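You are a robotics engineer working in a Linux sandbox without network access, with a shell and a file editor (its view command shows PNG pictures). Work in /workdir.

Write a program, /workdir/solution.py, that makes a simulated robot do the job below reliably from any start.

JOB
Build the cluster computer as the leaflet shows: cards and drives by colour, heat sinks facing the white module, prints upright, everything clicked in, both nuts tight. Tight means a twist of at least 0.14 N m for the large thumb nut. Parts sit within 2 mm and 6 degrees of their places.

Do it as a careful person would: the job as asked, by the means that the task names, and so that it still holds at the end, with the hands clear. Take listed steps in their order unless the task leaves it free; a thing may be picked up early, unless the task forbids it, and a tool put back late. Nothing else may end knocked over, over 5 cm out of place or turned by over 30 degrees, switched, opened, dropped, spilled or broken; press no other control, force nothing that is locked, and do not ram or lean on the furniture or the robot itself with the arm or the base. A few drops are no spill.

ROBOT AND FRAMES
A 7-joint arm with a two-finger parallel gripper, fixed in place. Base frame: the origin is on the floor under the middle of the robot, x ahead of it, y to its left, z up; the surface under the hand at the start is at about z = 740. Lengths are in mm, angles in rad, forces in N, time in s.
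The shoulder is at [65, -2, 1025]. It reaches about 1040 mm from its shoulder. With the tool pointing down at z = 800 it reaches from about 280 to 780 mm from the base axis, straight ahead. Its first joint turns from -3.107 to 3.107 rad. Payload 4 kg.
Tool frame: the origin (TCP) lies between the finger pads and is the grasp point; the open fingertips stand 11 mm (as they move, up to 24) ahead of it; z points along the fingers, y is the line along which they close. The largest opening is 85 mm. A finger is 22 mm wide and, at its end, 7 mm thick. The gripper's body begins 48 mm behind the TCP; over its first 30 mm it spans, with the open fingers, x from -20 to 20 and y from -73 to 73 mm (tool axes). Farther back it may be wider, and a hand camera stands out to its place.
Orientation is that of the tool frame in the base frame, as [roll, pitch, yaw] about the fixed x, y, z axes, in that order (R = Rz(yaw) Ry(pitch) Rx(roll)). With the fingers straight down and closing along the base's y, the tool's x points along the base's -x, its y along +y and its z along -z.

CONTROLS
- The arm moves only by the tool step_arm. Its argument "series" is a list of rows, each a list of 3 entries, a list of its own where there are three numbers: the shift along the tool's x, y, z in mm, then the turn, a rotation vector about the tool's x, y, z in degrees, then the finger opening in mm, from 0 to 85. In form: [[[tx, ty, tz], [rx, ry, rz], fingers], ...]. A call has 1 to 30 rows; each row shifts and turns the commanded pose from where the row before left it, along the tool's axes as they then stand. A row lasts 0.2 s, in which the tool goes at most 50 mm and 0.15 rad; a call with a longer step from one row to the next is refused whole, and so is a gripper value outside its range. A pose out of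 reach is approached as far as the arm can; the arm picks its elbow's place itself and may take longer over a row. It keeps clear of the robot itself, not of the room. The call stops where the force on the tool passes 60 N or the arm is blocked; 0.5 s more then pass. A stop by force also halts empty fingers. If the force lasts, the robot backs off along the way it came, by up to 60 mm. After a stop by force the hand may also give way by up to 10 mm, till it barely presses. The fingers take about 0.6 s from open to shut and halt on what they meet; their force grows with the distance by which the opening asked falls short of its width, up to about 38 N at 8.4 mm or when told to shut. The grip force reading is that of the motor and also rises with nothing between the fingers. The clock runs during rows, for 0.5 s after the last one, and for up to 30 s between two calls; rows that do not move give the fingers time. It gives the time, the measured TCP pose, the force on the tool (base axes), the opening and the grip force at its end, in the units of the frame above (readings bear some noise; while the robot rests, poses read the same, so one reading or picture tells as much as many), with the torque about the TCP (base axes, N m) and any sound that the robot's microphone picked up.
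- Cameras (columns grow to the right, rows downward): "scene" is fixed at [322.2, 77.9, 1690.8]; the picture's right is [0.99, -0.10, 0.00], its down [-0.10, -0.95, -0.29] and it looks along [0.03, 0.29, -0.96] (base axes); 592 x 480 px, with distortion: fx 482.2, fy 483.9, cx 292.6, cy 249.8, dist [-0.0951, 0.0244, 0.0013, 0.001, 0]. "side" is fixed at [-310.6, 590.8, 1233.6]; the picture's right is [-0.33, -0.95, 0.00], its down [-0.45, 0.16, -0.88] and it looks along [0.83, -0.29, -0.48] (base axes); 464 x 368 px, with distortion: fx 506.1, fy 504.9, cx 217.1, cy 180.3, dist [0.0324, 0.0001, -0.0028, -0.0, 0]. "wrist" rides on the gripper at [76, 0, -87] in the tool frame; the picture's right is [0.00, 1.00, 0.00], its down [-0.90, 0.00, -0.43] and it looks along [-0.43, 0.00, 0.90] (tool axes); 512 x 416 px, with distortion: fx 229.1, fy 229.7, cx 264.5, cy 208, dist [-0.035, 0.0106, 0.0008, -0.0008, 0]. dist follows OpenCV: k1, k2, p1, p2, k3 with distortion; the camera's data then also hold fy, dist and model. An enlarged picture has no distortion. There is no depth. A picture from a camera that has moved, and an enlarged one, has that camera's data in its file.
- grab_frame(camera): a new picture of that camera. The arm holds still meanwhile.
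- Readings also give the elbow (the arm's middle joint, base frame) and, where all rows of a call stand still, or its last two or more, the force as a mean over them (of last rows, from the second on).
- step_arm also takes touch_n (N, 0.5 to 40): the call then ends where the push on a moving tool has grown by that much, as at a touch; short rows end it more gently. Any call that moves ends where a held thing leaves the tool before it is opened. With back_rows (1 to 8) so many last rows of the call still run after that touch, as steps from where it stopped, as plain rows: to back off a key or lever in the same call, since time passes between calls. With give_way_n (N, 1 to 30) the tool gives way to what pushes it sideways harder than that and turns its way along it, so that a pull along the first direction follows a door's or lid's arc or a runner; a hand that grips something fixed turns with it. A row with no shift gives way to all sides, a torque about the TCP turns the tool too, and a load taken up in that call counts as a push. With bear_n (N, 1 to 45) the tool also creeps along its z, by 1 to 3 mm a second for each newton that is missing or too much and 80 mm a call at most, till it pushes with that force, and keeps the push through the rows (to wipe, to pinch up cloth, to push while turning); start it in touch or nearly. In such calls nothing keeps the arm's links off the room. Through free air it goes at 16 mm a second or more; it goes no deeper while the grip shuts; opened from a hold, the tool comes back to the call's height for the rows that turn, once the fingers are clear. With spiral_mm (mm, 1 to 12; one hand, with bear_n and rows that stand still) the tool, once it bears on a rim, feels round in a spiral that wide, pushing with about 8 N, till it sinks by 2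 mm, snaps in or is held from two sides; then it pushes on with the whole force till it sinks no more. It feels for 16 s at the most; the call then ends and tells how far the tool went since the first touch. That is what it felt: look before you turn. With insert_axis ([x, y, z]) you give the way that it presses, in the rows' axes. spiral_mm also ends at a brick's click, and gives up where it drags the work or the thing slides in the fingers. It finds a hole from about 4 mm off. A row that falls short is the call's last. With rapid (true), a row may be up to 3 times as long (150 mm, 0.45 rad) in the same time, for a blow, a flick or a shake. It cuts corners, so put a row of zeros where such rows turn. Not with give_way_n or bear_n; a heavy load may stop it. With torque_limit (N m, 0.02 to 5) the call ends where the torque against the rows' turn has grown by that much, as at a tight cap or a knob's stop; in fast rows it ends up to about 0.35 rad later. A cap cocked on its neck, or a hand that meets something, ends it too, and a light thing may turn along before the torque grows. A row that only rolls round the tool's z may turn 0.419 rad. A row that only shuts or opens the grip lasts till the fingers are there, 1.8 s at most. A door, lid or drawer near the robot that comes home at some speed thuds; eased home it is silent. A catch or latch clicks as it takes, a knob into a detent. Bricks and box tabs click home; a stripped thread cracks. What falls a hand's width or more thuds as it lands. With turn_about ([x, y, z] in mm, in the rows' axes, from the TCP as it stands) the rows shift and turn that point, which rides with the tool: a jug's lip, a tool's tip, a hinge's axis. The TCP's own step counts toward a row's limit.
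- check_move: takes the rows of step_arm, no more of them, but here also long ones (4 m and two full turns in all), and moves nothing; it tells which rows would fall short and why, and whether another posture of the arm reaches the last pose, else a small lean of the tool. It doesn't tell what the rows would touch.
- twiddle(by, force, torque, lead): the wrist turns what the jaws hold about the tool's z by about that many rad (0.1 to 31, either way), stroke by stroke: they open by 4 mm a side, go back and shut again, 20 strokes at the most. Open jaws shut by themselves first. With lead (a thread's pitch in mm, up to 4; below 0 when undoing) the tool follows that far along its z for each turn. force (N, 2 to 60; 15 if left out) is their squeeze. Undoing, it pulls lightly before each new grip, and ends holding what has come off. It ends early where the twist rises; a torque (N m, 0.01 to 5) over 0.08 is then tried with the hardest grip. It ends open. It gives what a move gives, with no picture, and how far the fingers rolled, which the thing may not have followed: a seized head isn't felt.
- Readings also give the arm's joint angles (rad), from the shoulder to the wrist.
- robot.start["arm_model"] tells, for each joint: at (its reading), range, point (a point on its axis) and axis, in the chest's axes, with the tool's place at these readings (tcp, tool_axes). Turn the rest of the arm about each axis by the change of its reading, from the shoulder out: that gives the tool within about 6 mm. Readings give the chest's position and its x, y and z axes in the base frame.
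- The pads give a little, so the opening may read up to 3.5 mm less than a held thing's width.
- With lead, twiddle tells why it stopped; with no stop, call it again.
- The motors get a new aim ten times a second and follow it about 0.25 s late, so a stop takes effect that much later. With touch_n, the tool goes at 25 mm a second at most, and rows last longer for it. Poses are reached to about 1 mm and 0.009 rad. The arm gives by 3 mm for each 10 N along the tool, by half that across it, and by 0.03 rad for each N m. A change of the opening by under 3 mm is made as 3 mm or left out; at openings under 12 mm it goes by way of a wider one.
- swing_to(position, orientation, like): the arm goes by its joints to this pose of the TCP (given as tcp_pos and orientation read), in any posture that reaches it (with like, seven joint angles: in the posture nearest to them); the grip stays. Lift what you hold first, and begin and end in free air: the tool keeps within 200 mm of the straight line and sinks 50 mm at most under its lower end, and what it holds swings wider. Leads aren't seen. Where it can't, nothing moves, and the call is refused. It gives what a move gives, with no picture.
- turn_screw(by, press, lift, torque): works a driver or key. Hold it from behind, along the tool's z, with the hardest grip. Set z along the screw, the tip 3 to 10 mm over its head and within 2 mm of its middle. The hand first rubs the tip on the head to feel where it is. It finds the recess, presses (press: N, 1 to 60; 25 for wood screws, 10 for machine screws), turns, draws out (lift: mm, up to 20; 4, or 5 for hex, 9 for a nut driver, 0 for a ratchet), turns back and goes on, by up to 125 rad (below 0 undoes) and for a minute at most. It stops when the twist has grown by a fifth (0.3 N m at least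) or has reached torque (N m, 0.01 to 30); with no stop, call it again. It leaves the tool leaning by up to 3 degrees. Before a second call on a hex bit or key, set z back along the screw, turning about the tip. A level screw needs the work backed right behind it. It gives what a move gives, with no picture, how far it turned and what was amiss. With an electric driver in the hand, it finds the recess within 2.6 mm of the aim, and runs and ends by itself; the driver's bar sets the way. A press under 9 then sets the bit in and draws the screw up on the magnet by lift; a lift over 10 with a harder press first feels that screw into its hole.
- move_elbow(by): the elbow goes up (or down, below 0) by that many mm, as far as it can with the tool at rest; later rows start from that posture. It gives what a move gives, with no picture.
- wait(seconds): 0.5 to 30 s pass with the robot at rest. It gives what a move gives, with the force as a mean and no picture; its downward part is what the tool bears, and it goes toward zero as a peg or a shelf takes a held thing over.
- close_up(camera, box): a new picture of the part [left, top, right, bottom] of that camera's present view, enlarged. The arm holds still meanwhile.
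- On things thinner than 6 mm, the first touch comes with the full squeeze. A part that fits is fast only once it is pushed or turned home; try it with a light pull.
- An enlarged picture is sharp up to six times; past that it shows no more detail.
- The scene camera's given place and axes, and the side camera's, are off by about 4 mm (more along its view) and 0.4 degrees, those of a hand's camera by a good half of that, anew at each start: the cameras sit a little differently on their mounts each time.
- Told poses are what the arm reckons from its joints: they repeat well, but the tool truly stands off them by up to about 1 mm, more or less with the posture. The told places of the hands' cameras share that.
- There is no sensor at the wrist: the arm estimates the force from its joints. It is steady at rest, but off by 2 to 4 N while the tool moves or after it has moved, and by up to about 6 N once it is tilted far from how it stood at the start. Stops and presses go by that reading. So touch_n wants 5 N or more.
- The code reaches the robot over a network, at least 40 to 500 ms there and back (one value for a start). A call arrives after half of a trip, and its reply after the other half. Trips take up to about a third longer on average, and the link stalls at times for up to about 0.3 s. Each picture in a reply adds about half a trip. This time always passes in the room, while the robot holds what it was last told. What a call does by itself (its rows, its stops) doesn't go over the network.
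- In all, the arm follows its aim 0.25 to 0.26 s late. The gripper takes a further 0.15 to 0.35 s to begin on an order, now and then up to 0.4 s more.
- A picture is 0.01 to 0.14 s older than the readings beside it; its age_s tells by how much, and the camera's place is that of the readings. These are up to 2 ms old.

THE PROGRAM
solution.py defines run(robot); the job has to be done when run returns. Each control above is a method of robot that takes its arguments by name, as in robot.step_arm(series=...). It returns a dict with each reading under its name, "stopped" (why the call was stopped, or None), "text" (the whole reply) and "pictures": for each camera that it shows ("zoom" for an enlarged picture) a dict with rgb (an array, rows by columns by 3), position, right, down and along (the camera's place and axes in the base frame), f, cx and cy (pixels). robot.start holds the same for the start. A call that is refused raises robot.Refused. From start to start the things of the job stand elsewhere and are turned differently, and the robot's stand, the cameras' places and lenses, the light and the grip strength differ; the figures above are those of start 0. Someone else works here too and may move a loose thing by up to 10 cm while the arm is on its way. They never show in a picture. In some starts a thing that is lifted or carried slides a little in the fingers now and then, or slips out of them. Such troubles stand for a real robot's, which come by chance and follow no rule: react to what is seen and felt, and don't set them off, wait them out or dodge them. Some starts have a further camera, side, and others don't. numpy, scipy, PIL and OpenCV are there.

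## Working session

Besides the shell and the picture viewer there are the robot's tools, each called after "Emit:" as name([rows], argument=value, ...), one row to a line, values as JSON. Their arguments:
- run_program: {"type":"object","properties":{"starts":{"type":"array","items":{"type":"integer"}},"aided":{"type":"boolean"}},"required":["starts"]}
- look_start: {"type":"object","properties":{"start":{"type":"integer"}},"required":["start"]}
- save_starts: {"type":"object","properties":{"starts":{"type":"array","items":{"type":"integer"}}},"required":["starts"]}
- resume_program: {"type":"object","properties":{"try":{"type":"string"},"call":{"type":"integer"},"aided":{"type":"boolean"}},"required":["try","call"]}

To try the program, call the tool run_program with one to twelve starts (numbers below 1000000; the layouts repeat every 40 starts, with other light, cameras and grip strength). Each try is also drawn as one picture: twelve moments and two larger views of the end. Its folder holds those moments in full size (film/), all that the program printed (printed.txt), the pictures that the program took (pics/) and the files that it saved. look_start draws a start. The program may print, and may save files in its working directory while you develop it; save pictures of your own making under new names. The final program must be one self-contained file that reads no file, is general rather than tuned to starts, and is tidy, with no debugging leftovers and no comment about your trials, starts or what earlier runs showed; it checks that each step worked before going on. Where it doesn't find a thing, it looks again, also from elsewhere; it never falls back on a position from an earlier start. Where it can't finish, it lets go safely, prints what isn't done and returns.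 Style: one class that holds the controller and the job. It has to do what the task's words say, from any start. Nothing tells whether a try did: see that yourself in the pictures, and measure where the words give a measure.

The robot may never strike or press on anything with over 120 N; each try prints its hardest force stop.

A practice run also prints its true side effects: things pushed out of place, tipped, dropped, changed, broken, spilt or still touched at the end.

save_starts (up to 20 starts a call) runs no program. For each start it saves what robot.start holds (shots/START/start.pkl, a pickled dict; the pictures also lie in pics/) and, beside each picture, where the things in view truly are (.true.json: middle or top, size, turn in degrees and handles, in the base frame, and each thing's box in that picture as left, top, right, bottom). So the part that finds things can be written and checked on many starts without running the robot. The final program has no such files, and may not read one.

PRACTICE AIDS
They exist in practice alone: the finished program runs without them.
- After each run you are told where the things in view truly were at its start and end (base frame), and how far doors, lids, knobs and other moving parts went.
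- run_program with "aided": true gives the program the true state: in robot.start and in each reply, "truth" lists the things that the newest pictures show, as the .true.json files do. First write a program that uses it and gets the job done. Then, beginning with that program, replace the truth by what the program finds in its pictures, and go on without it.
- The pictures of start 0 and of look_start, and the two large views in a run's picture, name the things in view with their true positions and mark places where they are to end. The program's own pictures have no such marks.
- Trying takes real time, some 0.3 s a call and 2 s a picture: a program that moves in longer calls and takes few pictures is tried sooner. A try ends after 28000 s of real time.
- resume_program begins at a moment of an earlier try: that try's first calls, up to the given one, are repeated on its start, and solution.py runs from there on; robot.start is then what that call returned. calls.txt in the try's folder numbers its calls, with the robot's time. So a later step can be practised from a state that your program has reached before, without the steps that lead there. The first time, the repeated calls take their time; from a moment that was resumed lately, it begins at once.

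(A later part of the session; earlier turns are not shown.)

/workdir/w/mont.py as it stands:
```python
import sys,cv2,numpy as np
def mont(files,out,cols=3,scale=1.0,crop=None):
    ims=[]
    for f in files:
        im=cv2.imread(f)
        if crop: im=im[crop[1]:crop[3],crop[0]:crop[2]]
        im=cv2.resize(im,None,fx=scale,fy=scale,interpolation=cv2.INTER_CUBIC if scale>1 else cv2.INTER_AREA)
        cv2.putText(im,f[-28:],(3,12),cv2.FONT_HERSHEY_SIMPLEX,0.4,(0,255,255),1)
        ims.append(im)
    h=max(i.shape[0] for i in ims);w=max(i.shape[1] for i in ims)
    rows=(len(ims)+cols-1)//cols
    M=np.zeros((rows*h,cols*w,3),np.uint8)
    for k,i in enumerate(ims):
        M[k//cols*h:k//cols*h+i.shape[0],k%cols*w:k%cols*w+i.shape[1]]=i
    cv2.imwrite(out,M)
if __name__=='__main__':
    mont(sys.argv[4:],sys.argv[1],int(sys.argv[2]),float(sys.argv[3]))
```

View /workdir/w/m.png

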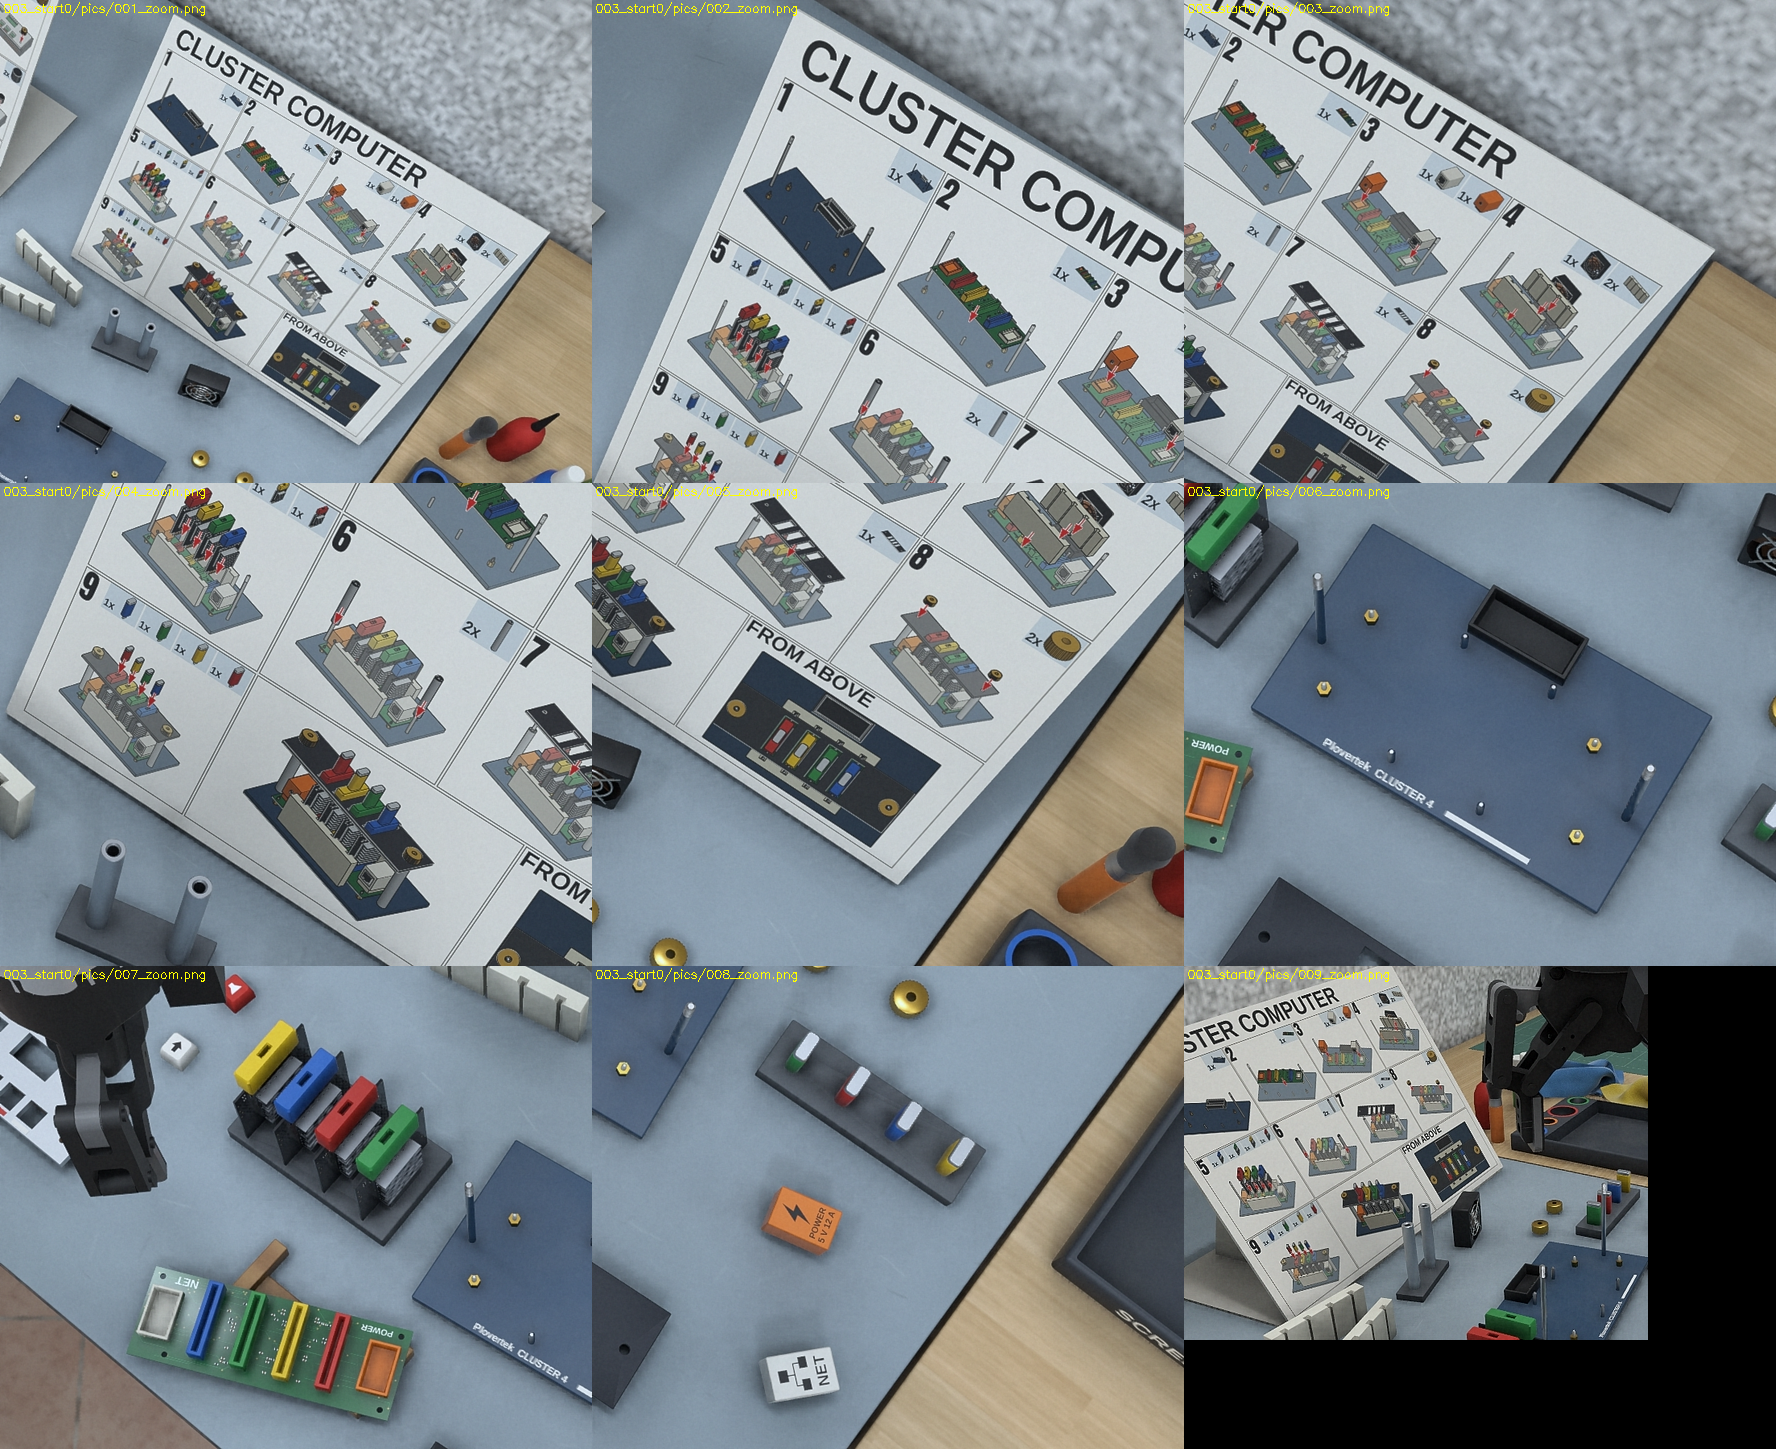

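View /workdir/runs/003_start0/film.png

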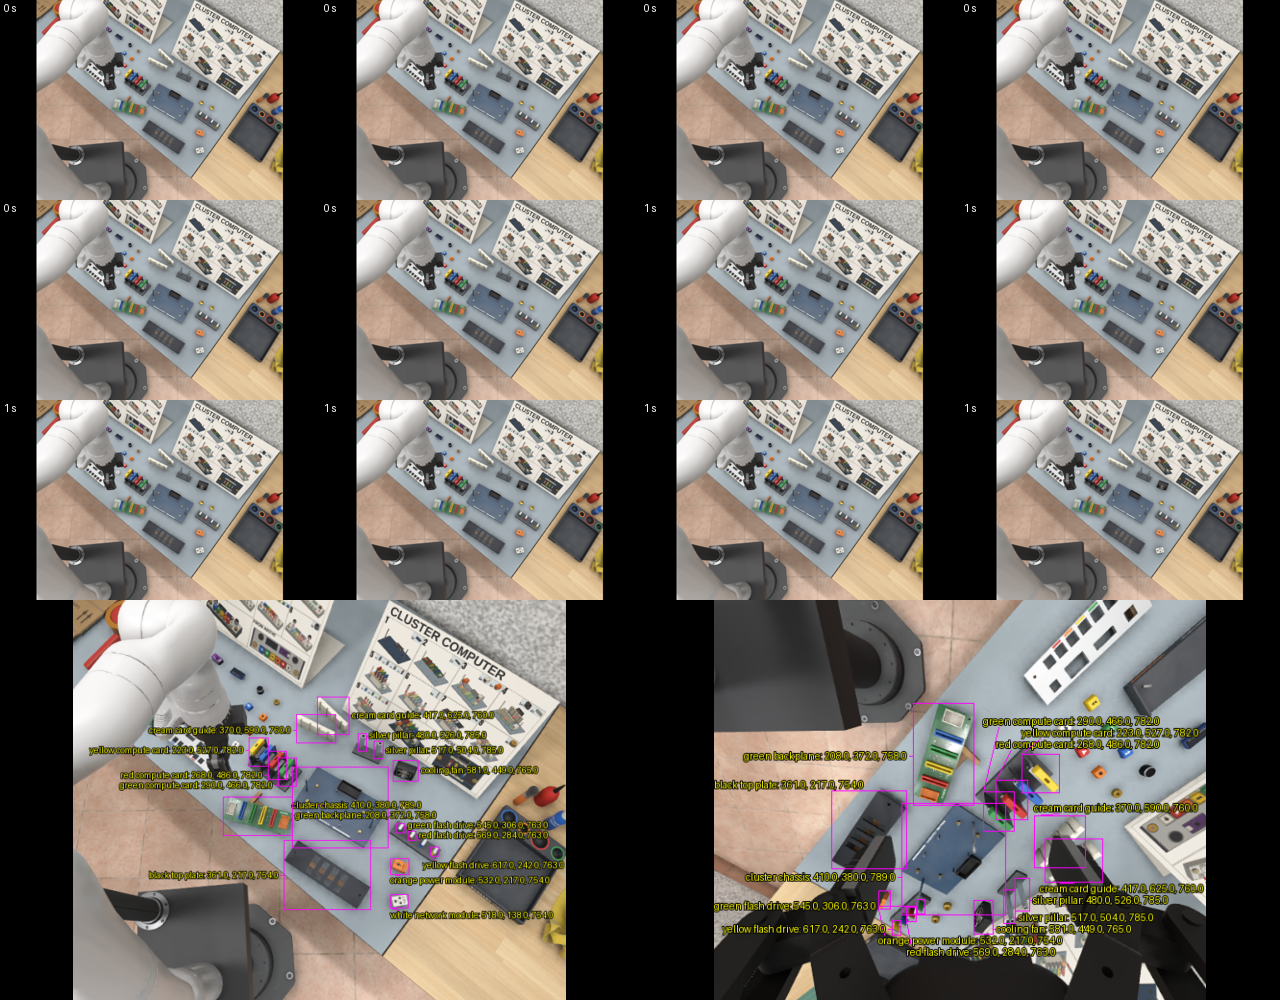

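```bash
cd /workdir; cat > w/lay.py <<'E'
import json,glob,pickle,numpy as np
import cv2
def things(s):
    T=[]
    for c in ('scene','wrist','side'):
        try: L=json.load(open(f'/workdir/shots/{s}/pics/000_{c}.true.json'))['things']
        except FileNotFoundError: continue
        for t in L:
            if not any(u['name']==t['name'] and u['centre']==t['centre'] for u in T): T.append(t)
    return T
if __name__=='__main__':
  names=set()
  for s in range(40):
    T=things(s); d=pickle.load(open(f'shots/{s}/start.pkl','rb'))
    for t in T: names.add((t['name'],tuple(t['size'])))
    ch=[t for t in T if t['name']=='cluster chassis']
    sc=d['pictures']['scene']
    print(s,len(T),ch[0]['centre'] if ch else None,ch[0]['yaw'] if ch else None,ch[0]['foot_top_z'] if ch else None,'tcp',d['tcp_pos'],d['orientation'],'chest',d['chest position'],np.round(d['chest axes'][0],2),'cam',sc['position'],sc['f'],list(d['pictures']),d['pictures']['wrist']['f'],d['pictures']['wrist']['rgb'].shape,sc['rgb'].shape)
  for n in sorted(names): print(n)
E
python3 w/lay.py
```

```text
0 16 [410.0, 380.0, 789.0] -37.0 [740.0, 838.0] tcp [188.2, 419.6, 1025.1] [3.141, 0.0, -3.141] chest [0.0, 0.1, 1024.9] [1. 0. 0.] cam [ 322.2   77.9 1690.8] 482.2 ['scene', 'wrist', 'side'] 229.1 (416, 512, 3) (480, 592, 3)
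1 16 [390.0, 345.0, 789.0] -45.0 [740.0, 838.0] tcp [521.7, 151.7, 1089.1] [3.141, 0.0, 3.141] chest [-0.1, -0.1, 1025.1] [1. 0. 0.] cam [ 253.4  146.2 1721.7] 442.4 ['scene', 'wrist', 'side'] 229.1 (416, 512, 3) (480, 592, 3)
2 16 [249.0, 486.0, 789.0] -45.0 [740.0, 838.0] tcp [30.6, 375.5, 1111.6] [3.14, 0.0, -3.14] chest [-0.0, 0.0, 1024.7] [1. 0. 0.] cam [ -98.   321.7 2073.5] 604.2 ['scene', 'wrist', 'side'] 229.1 (416, 512, 3) (480, 592, 3)
3 16 [387.0, 490.0, 789.0] -38.0 [740.0, 838.0] tcp [247.7, 386.9, 1033.9] [3.141, 0.0, 3.141] chest [0.1, -0.1, 1024.7] [1. 0. 0.] cam [ 265.7  371.3 1723.1] 506.8 ['scene', 'wrist', 'side'] 229.1 (416, 512, 3) (480, 592, 3)
4 16 [386.0, 415.0, 789.0] -47.0 [740.0, 838.0] tcp [99.8, 362.9, 1118.3] [3.141, -0.002, -3.14] chest [-0.0, -0.1, 1024.8] [1. 0. 0.] cam [ 154.5  347.1 1743.5] 574.7 ['scene', 'wrist', 'side'] 229.1 (416, 512, 3) (480, 592, 3)
5 16 [347.0, 393.0, 789.0] -49.0 [740.0, 838.0] tcp [235.2, 395.3, 1062.1] [-3.142, 0.0, -3.141] chest [-0.1, 0.2, 1024.8] [1. 0. 0.] cam [ 317.   -88.9 2021.7] 604.2 ['scene', 'wrist', 'side'] 229.1 (416, 512, 3) (480, 592, 3)
6 16 [269.0, 439.0, 789.0] -46.0 [740.0, 838.0] tcp [-124.9, 442.2, 1027.2] [-3.141, 0.0, 3.142] chest [0.1, 0.1, 1024.7] [1. 0. 0.] cam [ 273.8  252.2 1758.5] 440.1 ['scene', 'wrist', 'side'] 229.1 (416, 512, 3) (480, 592, 3)
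7 16 [406.0, 385.0, 789.0] -44.0 [740.0, 838.0] tcp [396.0, 233.8, 1117.7] [-3.141, 0.0, -3.14] chest [0.1, 0.0, 1024.9] [1. 0. 0.] cam [ 104.3  428.1 1719.2] 507.4 ['scene', 'wrist', 'side'] 229.1 (416, 512, 3) (480, 592, 3)
8 16 [390.0, 345.0, 789.0] -45.0 [740.0, 838.0] tcp [526.9, 40.6, 1029.8] [-3.141, 0.0, 3.138] chest [0.2, 0.1, 1024.8] [1. 0. 0.] cam [ 111.   313.6 1705.3] 467.4 ['scene', 'wrist', 'side'] 229.1 (416, 512, 3) (480, 592, 3)
9 16 [345.0, 520.0, 789.0] -44.0 [740.0, 838.0] tcp [71.2, 435.8, 1013.0] [-3.14, 0.0, 3.141] chest [-0.1, 0.1, 1024.8] [1. 0. 0.] cam [  -4.4  588.7 1695.6] 498.7 ['scene', 'wrist', 'side'] 229.1 (416, 512, 3) (480, 592, 3)
10 16 [378.0, 342.0, 789.0] -47.0 [740.0, 838.0] tcp [19.0, 375.8, 1099.8] [-3.142, 0.0, 3.141] chest [-0.1, -0.0, 1024.8] [1. 0. 0.] cam [ 213.1  225.3 1748.4] 543.3 ['scene', 'wrist', 'side'] 229.1 (416, 512, 3) (480, 592, 3)
11 16 [294.0, 461.0, 789.0] -49.0 [740.0, 838.0] tcp [-93.9, 451.0, 1036.1] [3.14, 0.0, -3.14] chest [-0.0, 0.0, 1024.8] [1. 0. 0.] cam [ 119.2  147.8 1685.6] 485.1 ['scene', 'wrist', 'side'] 229.1 (416, 512, 3) (480, 592, 3)
12 16 [341.0, 443.0, 789.0] -52.0 [740.0, 838.0] tcp [-53.5, 456.1, 1043.0] [-3.14, 0.0, 3.142] chest [0.0, -0.1, 1024.8] [1. 0. 0.] cam [ 179.8  365.9 1773.7] 595.2 ['scene', 'wrist', 'side'] 229.1 (416, 512, 3) (480, 592, 3)
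13 16 [476.0, 428.0, 789.0] -39.0 [740.0, 838.0] tcp [130.1, 352.9, 1088.9] [-3.142, 0.0, 3.141] chest [-0.2, -0.0, 1024.8] [1. 0. 0.] cam [ 324.4  326.9 1737.8] 494.1 ['scene', 'wrist', 'side'] 229.1 (416, 512, 3) (480, 592, 3)
14 16 [289.0, 536.0, 789.0] -41.0 [740.0, 838.0] tcp [146.5, 410.1, 1032.5] [-3.14, 0.0, -3.141] chest [-0.1, -0.1, 1025.0] [1. 0. 0.] cam [ 131.5  345.2 1747.1] 552.4 ['scene', 'wrist', 'side'] 229.1 (416, 512, 3) (480, 592, 3)
15 16 [473.0, 128.0, 789.0] -87.0 [740.0, 838.0] tcp [445.9, 112.7, 1115.9] [3.141, 0.0, 3.141] chest [-0.0, -0.1, 1024.7] [1. 0. 0.] cam [ 570.1  168.4 2127.8] 604.2 ['scene', 'wrist', 'side'] 229.1 (416, 512, 3) (480, 592, 3)
16 16 [354.0, 364.0, 789.0] -43.0 [740.0, 838.0] tcp [501.4, 143.7, 1032.7] [3.141, 0.0, -3.142] chest [0.0, 0.1, 1024.9] [1. 0. 0.] cam [ 176.9  282.  1734.5] 510.9 ['scene', 'wrist', 'side'] 229.1 (416, 512, 3) (480, 592, 3)
17 16 [371.0, 451.0, 789.0] -49.0 [740.0, 838.0] tcp [263.4, 377.1, 1013.5] [3.141, 0.0, -3.141] chest [-0.1, -0.0, 1024.8] [1. 0. 0.] cam [ 551.   545.9 1698.7] 472.5 ['scene', 'wrist', 'side'] 229.1 (416, 512, 3) (480, 592, 3)
18 16 [314.0, 471.0, 789.0] -45.0 [740.0, 838.0] tcp [317.1, 325.2, 1037.1] [3.142, 0.0, -3.141] chest [0.1, -0.0, 1024.8] [1. 0. 0.] cam [  22.2  531.9 1721.1] 525.0 ['scene', 'wrist', 'side'] 229.1 (416, 512, 3) (480, 592, 3)
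19 16 [329.0, 445.0, 789.0] -47.0 [740.0, 838.0] tcp [421.4, 184.6, 1114.5] [3.14, 0.002, -3.135] chest [-0.0, 0.0, 1024.7] [1. 0. 0.] cam [  77.3  364.7 1715.1] 443.9 ['scene', 'wrist', 'side'] 229.1 (416, 512, 3) (480, 592, 3)
20 16 [369.0, 490.0, 789.0] -47.0 [740.0, 838.0] tcp [289.4, 357.1, 1090.2] [-3.142, 0.0, 3.141] chest [0.1, 0.1, 1024.9] [1. 0. 0.] cam [ 297.6  314.9 1751.1] 474.6 ['scene', 'wrist', 'side'] 229.1 (416, 512, 3) (480, 592, 3)
21 16 [546.0, 169.0, 789.0] -90.0 [740.0, 838.0] tcp [460.1, 289.8, 1058.3] [3.14, 0.002, -3.14] chest [-0.2, -0.0, 1025.0] [1. 0. 0.] cam [ 618.2   21.1 1743.4] 486.9 ['scene', 'wrist', 'side'] 229.1 (416, 512, 3) (480, 592, 3)
22 16 [470.0, -32.0, 789.0] -90.0 [740.0, 838.0] tcp [393.5, 238.0, 1122.5] [-3.141, 0.0, 3.142] chest [-0.1, 0.1, 1024.8] [1. 0. 0.] cam [ 198.    63.3 1731. ] 537.3 ['scene', 'wrist', 'side'] 229.1 (416, 512, 3) (480, 592, 3)
23 16 [328.0, 507.0, 789.0] -39.0 [740.0, 838.0] tcp [326.8, 323.8, 1090.5] [3.141, 0.002, -3.142] chest [-0.1, -0.0, 1024.9] [1. 0. 0.] cam [ 287.4  633.  1734.1] 473.7 ['scene', 'wrist', 'side'] 229.1 (416, 512, 3) (480, 592, 3)
24 16 [348.0, 463.0, 789.0] -45.0 [740.0, 838.0] tcp [433.2, 154.5, 1105.6] [-3.141, 0.0, 3.141] chest [-0.0, -0.0, 1024.8] [1. 0. 0.] cam [  74.7  386.4 1695.3] 441.6 ['scene', 'wrist', 'side'] 229.1 (416, 512, 3) (480, 592, 3)
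25 16 [355.0, 471.0, 789.0] -40.0 [740.0, 838.0] tcp [41.5, 430.0, 1031.5] [-3.14, -0.002, 3.136] chest [-0.1, 0.1, 1024.5] [1. 0. 0.] cam [  94.8  462.7 1714.3] 515.3 ['scene', 'wrist', 'side'] 229.1 (416, 512, 3) (480, 592, 3)
26 16 [320.0, 416.0, 789.0] -45.0 [740.0, 838.0] tcp [-20.1, 376.1, 1123.0] [3.14, 0.0, -3.14] chest [-0.2, 0.1, 1024.9] [1. 0. 0.] cam [ 196.1  264.4 1743. ] 465.2 ['scene', 'wrist', 'side'] 229.1 (416, 512, 3) (480, 592, 3)
27 16 [341.0, 419.0, 789.0] -46.0 [740.0, 838.0] tcp [-26.6, 462.8, 1021.4] [3.141, 0.0, 3.141] chest [0.0, -0.1, 1024.8] [1. 0. 0.] cam [ 154.   332.  1751.7] 604.2 ['scene', 'wrist', 'side'] 229.1 (416, 512, 3) (480, 592, 3)
28 16 [244.0, 495.0, 789.0] 145.0 [740.0, 838.0] tcp [228.2, 364.6, 1064.3] [3.14, 0.0, 3.141] chest [0.1, 0.1, 1024.8] [1. 0. 0.] cam [ 408.3  504.8 1735.7] 444.0 ['scene', 'wrist', 'side'] 229.1 (416, 512, 3) (480, 592, 3)
29 16 [487.0, 22.0, 789.0] -88.0 [740.0, 838.0] tcp [466.6, 70.4, 1096.5] [3.141, 0.0, -3.142] chest [-0.3, -0.1, 1024.9] [1. 0. 0.] cam [ 198.1  201.7 1720.8] 455.1 ['scene', 'wrist', 'side'] 229.1 (416, 512, 3) (480, 592, 3)
30 16 [470.0, 68.0, 789.0] -90.0 [740.0, 838.0] tcp [450.7, 303.6, 1072.5] [-3.141, 0.0, 3.141] chest [-0.0, -0.1, 1024.9] [1. 0. 0.] cam [ 471.1  -13.2 1760.6] 576.4 ['scene', 'wrist', 'side'] 229.1 (416, 512, 3) (480, 592, 3)
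31 16 [352.0, 461.0, 789.0] -42.0 [740.0, 838.0] tcp [335.5, 281.6, 1039.8] [3.141, 0.0, -3.142] chest [0.0, 0.2, 1024.8] [1. 0. 0.] cam [  49.9  485.5 1686.4] 488.4 ['scene', 'wrist', 'side'] 229.1 (416, 512, 3) (480, 592, 3)
32 16 [426.0, 451.0, 789.0] -45.0 [740.0, 838.0] tcp [464.2, 273.8, 1013.4] [3.141, 0.0, -3.141] chest [-0.0, -0.1, 1024.8] [1. 0. 0.] cam [ 177.7  469.  1735.4] 506.0 ['scene', 'wrist', 'side'] 229.1 (416, 512, 3) (480, 592, 3)
33 16 [365.0, 439.0, 789.0] -45.0 [740.0, 838.0] tcp [421.3, 185.3, 1051.3] [3.141, 0.002, 3.142] chest [0.1, -0.2, 1024.8] [1. 0. 0.] cam [ 300.6  182.3 1732.7] 479.4 ['scene', 'wrist', 'side'] 229.1 (416, 512, 3) (480, 592, 3)
34 16 [272.0, 454.0, 789.0] -45.0 [740.0, 838.0] tcp [450.6, 303.7, 1041.1] [-3.141, 0.0, -3.141] chest [-0.1, -0.1, 1024.7] [1. 0. 0.] cam [  24.3  443.7 1744. ] 447.1 ['scene', 'wrist', 'side'] 229.1 (416, 512, 3) (480, 592, 3)
35 16 [313.0, 469.0, 789.0] -45.0 [740.0, 838.0] tcp [430.5, 159.5, 1104.1] [-3.141, 0.0, 3.138] chest [0.1, 0.1, 1024.8] [1. 0. 0.] cam [ 354.8  402.9 1763.9] 556.8 ['scene', 'wrist', 'side'] 229.1 (416, 512, 3) (480, 592, 3)
36 16 [465.0, 61.0, 789.0] -86.0 [740.0, 838.0] tcp [320.9, 329.0, 1064.9] [-3.141, 0.0, 3.14] chest [0.3, 0.0, 1024.7] [1. 0. 0.] cam [ 252.2  -70.7 1743.4] 501.9 ['scene', 'wrist', 'side'] 229.1 (416, 512, 3) (480, 592, 3)
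37 16 [373.0, 408.0, 789.0] -40.0 [740.0, 838.0] tcp [401.6, 147.9, 1088.2] [3.141, 0.002, 3.14] chest [0.1, -0.1, 1024.8] [1. 0. 0.] cam [  41.4  335.8 1689.2] 473.6 ['scene', 'wrist', 'side'] 229.1 (416, 512, 3) (480, 592, 3)
38 16 [326.0, 417.0, 789.0] -35.0 [740.0, 838.0] tcp [-52.8, 372.5, 1065.7] [-3.142, 0.0, 3.142] chest [0.0, -0.0, 1024.8] [1. 0. 0.] cam [ 344.7  149.9 1721.7] 489.1 ['scene', 'wrist', 'side'] 229.1 (416, 512, 3) (480, 592, 3)
39 16 [338.0, 524.0, 789.0] -48.0 [740.0, 838.0] tcp [331.5, 287.1, 1107.6] [3.14, 0.0, 3.142] chest [0.0, -0.2, 1024.8] [1. 0. 0.] cam [ 129.1  399.1 1730.6] 527.4 ['scene', 'wrist', 'side'] 229.1 (416, 512, 3) (480, 592, 3)
('black top plate', (202.0, 58.0, 4.0))
('cluster chassis', (204.0, 120.0, 98.0))
('cooling fan', (50.0, 20.0, 50.0))
('cream card guide', (108.0, 12.0, 41.0))
('green backplane', (160.0, 56.0, 13.0))
('green compute card', (16.0, 64.0, 76.0))
('green flash drive', (8.0, 17.0, 35.0))
('orange power module', (22.0, 34.0, 28.0))
('red compute card', (16.0, 64.0, 76.0))
('red flash drive', (8.0, 17.0, 35.0))
('silver pillar', (12.0, 12.0, 74.0))
('white network module', (22.0, 34.0, 28.0))
('yellow compute card', (16.0, 64.0, 76.0))
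('yellow flash drive', (8.0, 17.0, 35.0))
```

```bash
cd /workdir; cat > w/lay2.py <<'E'
import sys; sys.path.insert(0,'w')
from lay import *
S=1.0
cv=np.full((1000,1300,3),255,np.uint8)
cols={'cream card guide':(0,160,200),'cooling fan':(0,0,0),'silver pillar':(150,150,150),'black top plate':(80,80,80),'green backplane':(0,160,0),'orange power module':(0,120,255),'white network module':(255,0,255),'cluster chassis':(200,0,0)}
for s in range(40):
    T=things(s)
    ch=[t for t in T if t['name']=='cluster chassis'][0]
    yaw=ch['yaw'] if ch['yaw']<90 else ch['yaw']-180
    a=np.radians(yaw); R=np.array([[np.cos(a),np.sin(a)],[-np.sin(a),np.cos(a)]])
    line=f"{s:2d} "
    for t in T:
        p=R@(np.array(t['centre'][:2])-ch['centre'][:2]); y=(t['yaw']-yaw+180)%360-180
        if t['name'] in cols or t['name'][:3]=='red':
            line+=f"|{t['name'].split()[-1][:4]} {p[0]:.0f},{p[1]:.0f},{y:.0f}"
        c=cols.get(t['name'],(0,0,255))
        box=cv2.boxPoints(((650+p[0]*1.3,500-p[1]*1.3),(t['size'][0]*1.3,t['size'][1]*1.3),-y))
        cv2.polylines(cv,[box.astype(np.int32)],True,c,1)
    p=R@(-np.array(ch['centre'][:2]))
    print(line,'robot',p.round(), 'maxr',max(np.hypot(*t['centre'][:2]) for t in T).round(),'minr',min(np.hypot(*t['centre'][:2]) for t in T).round())
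cv2.imwrite('w/m.png',cv)
E
python3 w/lay2.py;  python3 w/mont.py w/m2.png 3 1 shots/{15,21,22,28,29,36}/pics/000_scene.png
```

```text
 0 |chas 0,0,0|guid -158,144,3|guid -142,200,-16|fan 95,158,-170|pill -32,159,6|pill 11,163,6|plat 59,-160,-2|back -157,-128,-163|modu 196,-57,97|modu 232,-128,131|card -177,-1,-5|driv 185,19,-5 robot [ -99. -550.] maxr 751.0 minr 421.0
 1 |chas 0,0,0|guid -226,126,-8|guid -125,145,67|fan 178,175,-24|pill -62,143,25|pill -22,161,25|plat 98,-160,-6|back -155,-148,20|modu 216,-26,165|modu 162,-40,-180|card -202,-31,-4|driv 172,63,-11 robot [ -32. -520.] maxr 726.0 minr 382.0
 2 |chas 0,0,0|guid -190,83,-19|guid -255,252,-70|fan 189,125,24|pill -82,99,15|pill -39,111,15|plat 95,-146,6|back -219,-148,-1|modu 142,-53,158|modu 210,-9,-35|card -197,-18,-20|driv 179,63,-7 robot [ 168. -520.] maxr 880.0 minr 380.0
 3 |chas 0,0,0|guid -218,80,-7|guid -221,145,147|fan 204,-176,137|pill -136,136,-13|pill -94,126,-13|plat 45,-142,1|back -236,-88,176|modu 159,-12,-28|modu 192,-85,-72|card -173,9,-5|driv 196,95,-23 robot [  -3. -624.] maxr 799.0 minr 485.0
 4 |chas 0,0,0|guid -210,22,6|guid -245,117,-59|fan 177,167,-109|pill -100,156,-27|pill -61,137,-27|plat 162,-105,3|back -101,-160,-158|modu 158,-26,23|modu 233,17,32|card -179,-45,3|driv 182,90,-6 robot [  40. -565.] maxr 745.0 minr 429.0
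 5 |chas 0,0,0|guid -197,57,-11|guid -217,122,-6|fan 203,159,158|pill -99,123,-14|pill -56,112,-14|plat 129,-138,-6|back -171,-172,33|modu 227,-36,1|modu 274,-81,-92|card -189,-37,3|driv 191,40,-17 robot [  69. -520.] maxr 703.0 minr 386.0
 6 |chas 0,0,0|guid -207,81,-8|guid -211,151,-174|fan 151,181,-68|pill -102,147,-31|pill -64,125,-31|plat 151,-143,6|back -114,-134,174|modu 193,-57,25|modu 244,-25,-102|card -184,-20,8|driv 183,56,8 robot [ 129. -498.] maxr 733.0 minr 356.0
 7 |chas 0,0,0|guid -192,76,9|guid -208,162,-15|fan 250,123,66|pill -15,127,-1|pill 29,127,-1|plat 81,-161,0|back -200,-128,-179|modu 137,-92,1|modu 215,-60,5|card -186,1,-3|driv 185,26,-9 robot [ -25. -559.] maxr 744.0 minr 412.0
 8 |chas 0,0,0|guid -217,70,12|guid -114,172,-3|fan 155,139,17|pill -139,128,4|pill -95,131,4|plat 140,-153,4|back -107,-144,-171|modu 153,-40,24|modu 207,-50,-7|card -193,-13,5|driv 185,30,0 robot [ -32. -520.] maxr 696.0 minr 384.0
 9 |chas 0,0,0|guid -220,72,-12|guid -210,154,13|fan 201,149,-103|pill -52,169,18|pill -10,183,18|plat 124,-163,-4|back -193,-142,157|modu 206,-88,35|modu 262,-86,-167|card -189,-0,-5|driv 190,50,-4 robot [ 113. -614.] maxr 833.0 minr 451.0
10 |chas 0,0,0|guid -161,139,-7|guid -215,-138,86|fan 179,145,-52|pill -22,137,5|pill 23,140,5|plat 131,-119,2|back -59,-141,157|modu 164,-8,177|modu 263,-21,97|card -175,38,5|driv 189,48,2 robot [  -8. -510.] maxr 681.0 minr 372.0
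11 |chas 0,0,0|guid -194,43,166|guid -186,122,-9|fan 170,118,103|pill -97,157,-26|pill -58,138,-26|plat 144,-162,16|back -114,-211,2|modu 177,-32,0|modu 231,-59,84|card -200,-52,-1|driv 182,37,6 robot [ 155. -524.] maxr 730.0 minr 362.0
12 |chas 0,0,0|guid -242,64,-1|guid -80,-192,-4|fan 280,27,40|pill -93,131,-7|pill -50,125,-7|plat 168,-126,-3|back -115,-135,7|modu 85,122,13|modu 178,-42,177|card -209,-11,15|driv 168,101,16 robot [ 139. -541.] maxr 716.0 minr 412.0
13 |chas 0,0,0|guid -194,73,-4|guid -199,158,-61|fan 210,109,122|pill -50,117,-16|pill -7,105,-16|plat 98,-182,-10|back -116,-161,-4|modu 139,-103,-116|modu 216,-95,-60|card -183,-54,-10|driv 174,-23,-4 robot [-101. -632.] maxr 804.0 minr 472.0
14 |chas 0,0,0|guid -231,261,-75|guid -159,85,116|fan 208,97,-174|pill -79,144,-23|pill -39,128,-23|plat 111,-171,-5|back -329,-3,98|modu 139,-100,63|modu 197,-74,-179|card -201,-38,-3|driv 193,18,-5 robot [ 134. -594.] maxr 930.0 minr 423.0
15 |chas 0,0,0|guid -144,93,76|guid -232,118,99|fan 171,128,-78|pill -66,113,5|pill -22,116,5|plat 54,-117,0|back -208,-171,36|modu 194,-113,70|modu 216,-26,-101|card -200,-20,8|driv 194,42,0 robot [ 103. -479.] maxr 685.0 minr 365.0
16 |chas 0,0,0|guid -301,25,-89|guid -201,63,-177|fan 143,112,4|pill -117,105,15|pill -75,117,15|plat 116,-141,-7|back -113,-156,1|modu 144,-53,165|modu 219,-61,162|card -193,-24,-20|driv 172,39,13 robot [ -11. -508.] maxr 639.0 minr 366.0
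17 |chas 0,0,0|guid -231,54,-174|guid -191,109,-166|fan 187,95,143|pill -72,159,3|pill -28,161,3|plat 86,-163,8|back -189,-179,-178|modu 200,-47,151|modu 256,-147,19|card -193,-59,-9|driv 172,25,2 robot [  97. -576.] maxr 754.0 minr 413.0
18 |chas 0,0,0|guid -222,42,-174|guid -250,159,66|fan 21,109,-166|pill -127,158,19|pill -86,173,19|plat 124,-159,0|back -127,-148,10|modu 105,-95,-96|modu 176,-11,-108|card -171,-31,-9|driv 167,49,16 robot [ 111. -555.] maxr 800.0 minr 396.0
19 |chas 0,0,0|guid -214,53,3|guid -221,139,40|fan 63,170,84|pill -101,101,-3|pill -57,98,-3|plat 140,-128,3|back -104,-149,160|modu 185,-30,81|modu 255,-55,-9|card -182,-29,-9|driv 198,59,1 robot [ 101. -544.] maxr 755.0 minr 418.0
20 |chas 0,0,0|guid -212,98,10|guid -207,147,-3|fan 162,137,-85|pill -74,104,28|pill -35,125,28|plat 106,-145,10|back -214,-143,37|modu 176,-48,-111|modu 266,-70,145|card -198,12,1|driv 166,43,10 robot [ 107. -604.] maxr 814.0 minr 459.0
21 |chas 0,0,0|guid -185,94,8|guid -188,219,-170|fan 98,175,-124|pill -88,114,15|pill -46,126,15|plat 134,-123,-9|back -182,-140,-7|modu 156,-22,112|modu 212,-29,1|card -207,10,18|driv 166,41,3 robot [ 169. -546.] maxr 844.0 minr 424.0
22 |chas 0,0,0|guid -210,167,172|guid -248,110,156|fan 246,157,25|pill -90,126,-2|pill -46,125,-2|plat 84,-143,7|back -208,-119,-26|modu 142,-49,1|modu 195,-57,144|card -193,10,-19|driv 165,71,-4 robot [ -32. -470.] maxr 686.0 minr 347.0
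23 |chas 0,0,0|guid -225,58,-3|guid -211,126,-5|fan 196,81,13|pill -65,123,-11|pill -21,115,-11|plat 86,-178,-2|back -142,-160,-15|modu 182,-106,45|modu 250,-154,56|card -202,-36,3|driv 190,5,-22 robot [  64. -600.] maxr 777.0 minr 423.0
24 |chas 0,0,0|guid -220,56,-5|guid -177,142,153|fan 44,151,-63|pill -58,107,-8|pill -14,102,-8|plat 167,-139,-4|back -78,-156,-35|modu 141,-40,-15|modu 273,-65,9|card -202,-23,-5|driv 174,48,-15 robot [  81. -573.] maxr 761.0 minr 443.0
25 |chas 0,0,0|guid -192,80,-6|guid -151,172,-21|fan 215,115,173|pill -46,117,9|pill -3,124,9|plat 129,-169,-7|back -83,-147,20|modu 151,-103,-128|modu 251,48,-5|card -177,-21,-12|driv 199,-2,-5 robot [  31. -589.] maxr 783.0 minr 431.0
26 |chas 0,0,0|guid -223,47,-2|guid -204,130,-21|fan 231,-67,55|pill -93,136,1|pill -49,138,1|plat 83,-163,-6|back -190,-161,153|modu 167,-64,-23|modu 252,-182,113|card -183,-30,0|driv 181,21,10 robot [  68. -520.] maxr 705.0 minr 358.0
27 |chas 0,0,0|guid -259,-125,122|guid -167,111,15|fan 114,148,18|pill -67,125,-3|pill -23,123,-3|plat 144,-133,-7|back -125,-156,23|modu 197,-38,-154|modu 264,-20,23|card -221,-2,15|driv 171,49,1 robot [  65. -536.] maxr 687.0 minr 411.0
28 |chas 0,0,-180|guid -175,95,-5|guid -174,164,133|fan 241,82,-154|pill -41,154,1|pill 2,155,1|plat 36,-136,-8|back -237,-115,16|modu 145,-72,90|modu 212,-191,-150|card -205,20,-22|driv 177,-12,-11 robot [  84. -545.] maxr 755.0 minr 377.0
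29 |chas 0,0,0|guid -237,174,-97|guid -216,83,168|fan 176,123,-62|pill -96,121,-13|pill -53,112,-13|plat 136,-172,9|back -94,-178,20|modu 171,-64,-82|modu 235,-73,17|card -211,-20,0|driv 180,39,1 robot [   5. -487.] maxr 705.0 minr 325.0
30 |chas 0,0,0|guid -237,34,-17|guid -199,135,150|fan -8,-139,88|pill -71,154,-19|pill -29,139,-19|plat 140,-148,-2|back -193,-134,-1|modu 165,90,-177|modu 199,-86,80|card -197,-47,-8|driv 184,30,0 robot [  68. -470.] maxr 661.0 minr 330.0
31 |chas 0,0,0|guid -217,102,-93|guid -132,153,34|fan 250,-35,70|pill -53,120,-11|pill -9,112,-11|plat 134,-171,3|back -149,-120,-17|modu 200,-25,-96|modu 280,-111,46|card -188,-6,-2|driv 189,73,-16 robot [  47. -578.] maxr 753.0 minr 416.0
32 |chas 0,0,0|guid -250,-163,-1|guid -182,74,-132|fan 75,167,113|pill -91,112,16|pill -48,124,16|plat 139,-160,11|back -98,-119,175|modu 168,-77,-60|modu 228,-40,-100|card -184,-30,0|driv 168,23,11 robot [  18. -620.] maxr 789.0 minr 476.0
33 |chas 0,0,0|guid -49,200,178|guid -240,83,-178|fan 194,141,155|pill -105,136,-19|pill -63,121,-19|plat 97,-158,-4|back -235,-140,178|modu 170,-84,11|modu 172,-19,-111|card -202,-38,-22|driv 166,66,0 robot [  52. -569.] maxr 775.0 minr 413.0
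34 |chas 0,0,0|guid -208,45,176|guid -197,90,-5|fan 220,80,-1|pill -81,153,-19|pill -40,139,-19|plat 132,-122,-1|back -52,-142,-178|modu 213,-59,79|modu 274,-128,-162|card -198,-45,-1|driv 176,25,-1 robot [ 129. -513.] maxr 699.0 minr 392.0
35 |chas 0,0,0|guid -221,44,-16|guid -185,112,-12|fan 193,-98,67|pill -84,128,11|pill -40,136,11|plat 37,-124,1|back -176,-158,3|modu 185,-1,-73|modu 175,57,62|card -193,-39,-2|driv 170,162,25 robot [ 110. -553.] maxr 751.0 minr 435.0
36 |chas 0,0,0|guid -216,87,-171|guid -234,244,98|fan 230,167,8|pill -65,135,-10|pill -21,127,-10|plat 102,-150,-8|back -140,-116,-5|modu 165,-33,46|modu 243,-130,44|card -218,-12,5|driv 186,86,-4 robot [  28. -468.] maxr 759.0 minr 326.0
37 |chas 0,0,0|guid -195,128,5|guid -208,204,-38|fan 228,84,24|pill -39,104,1|pill 4,105,1|plat 70,-150,4|back -214,-104,-12|modu 187,-80,-98|modu 242,-162,7|card -168,38,-1|driv 177,-4,-18 robot [ -23. -552.] maxr 779.0 minr 413.0
38 |chas 0,0,0|guid -180,138,-89|guid -222,136,76|fan 232,82,-33|pill 58,148,18|pill 99,162,18|plat 99,-175,-3|back -220,-114,162|modu 168,-111,110|modu 228,-121,-28|card -175,-4,-11|driv 182,-7,-10 robot [ -28. -529.] maxr 702.0 minr 376.0
39 |chas 0,0,0|guid -70,178,157|guid -228,49,19|fan 211,152,-9|pill -75,116,-6|pill -31,112,-6|plat 117,-138,-7|back -189,-166,-166|modu 157,-36,-6|modu 225,-37,-47|card -189,-35,0|driv 172,32,1 robot [ 163. -602.] maxr 814.0 minr 466.0
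```

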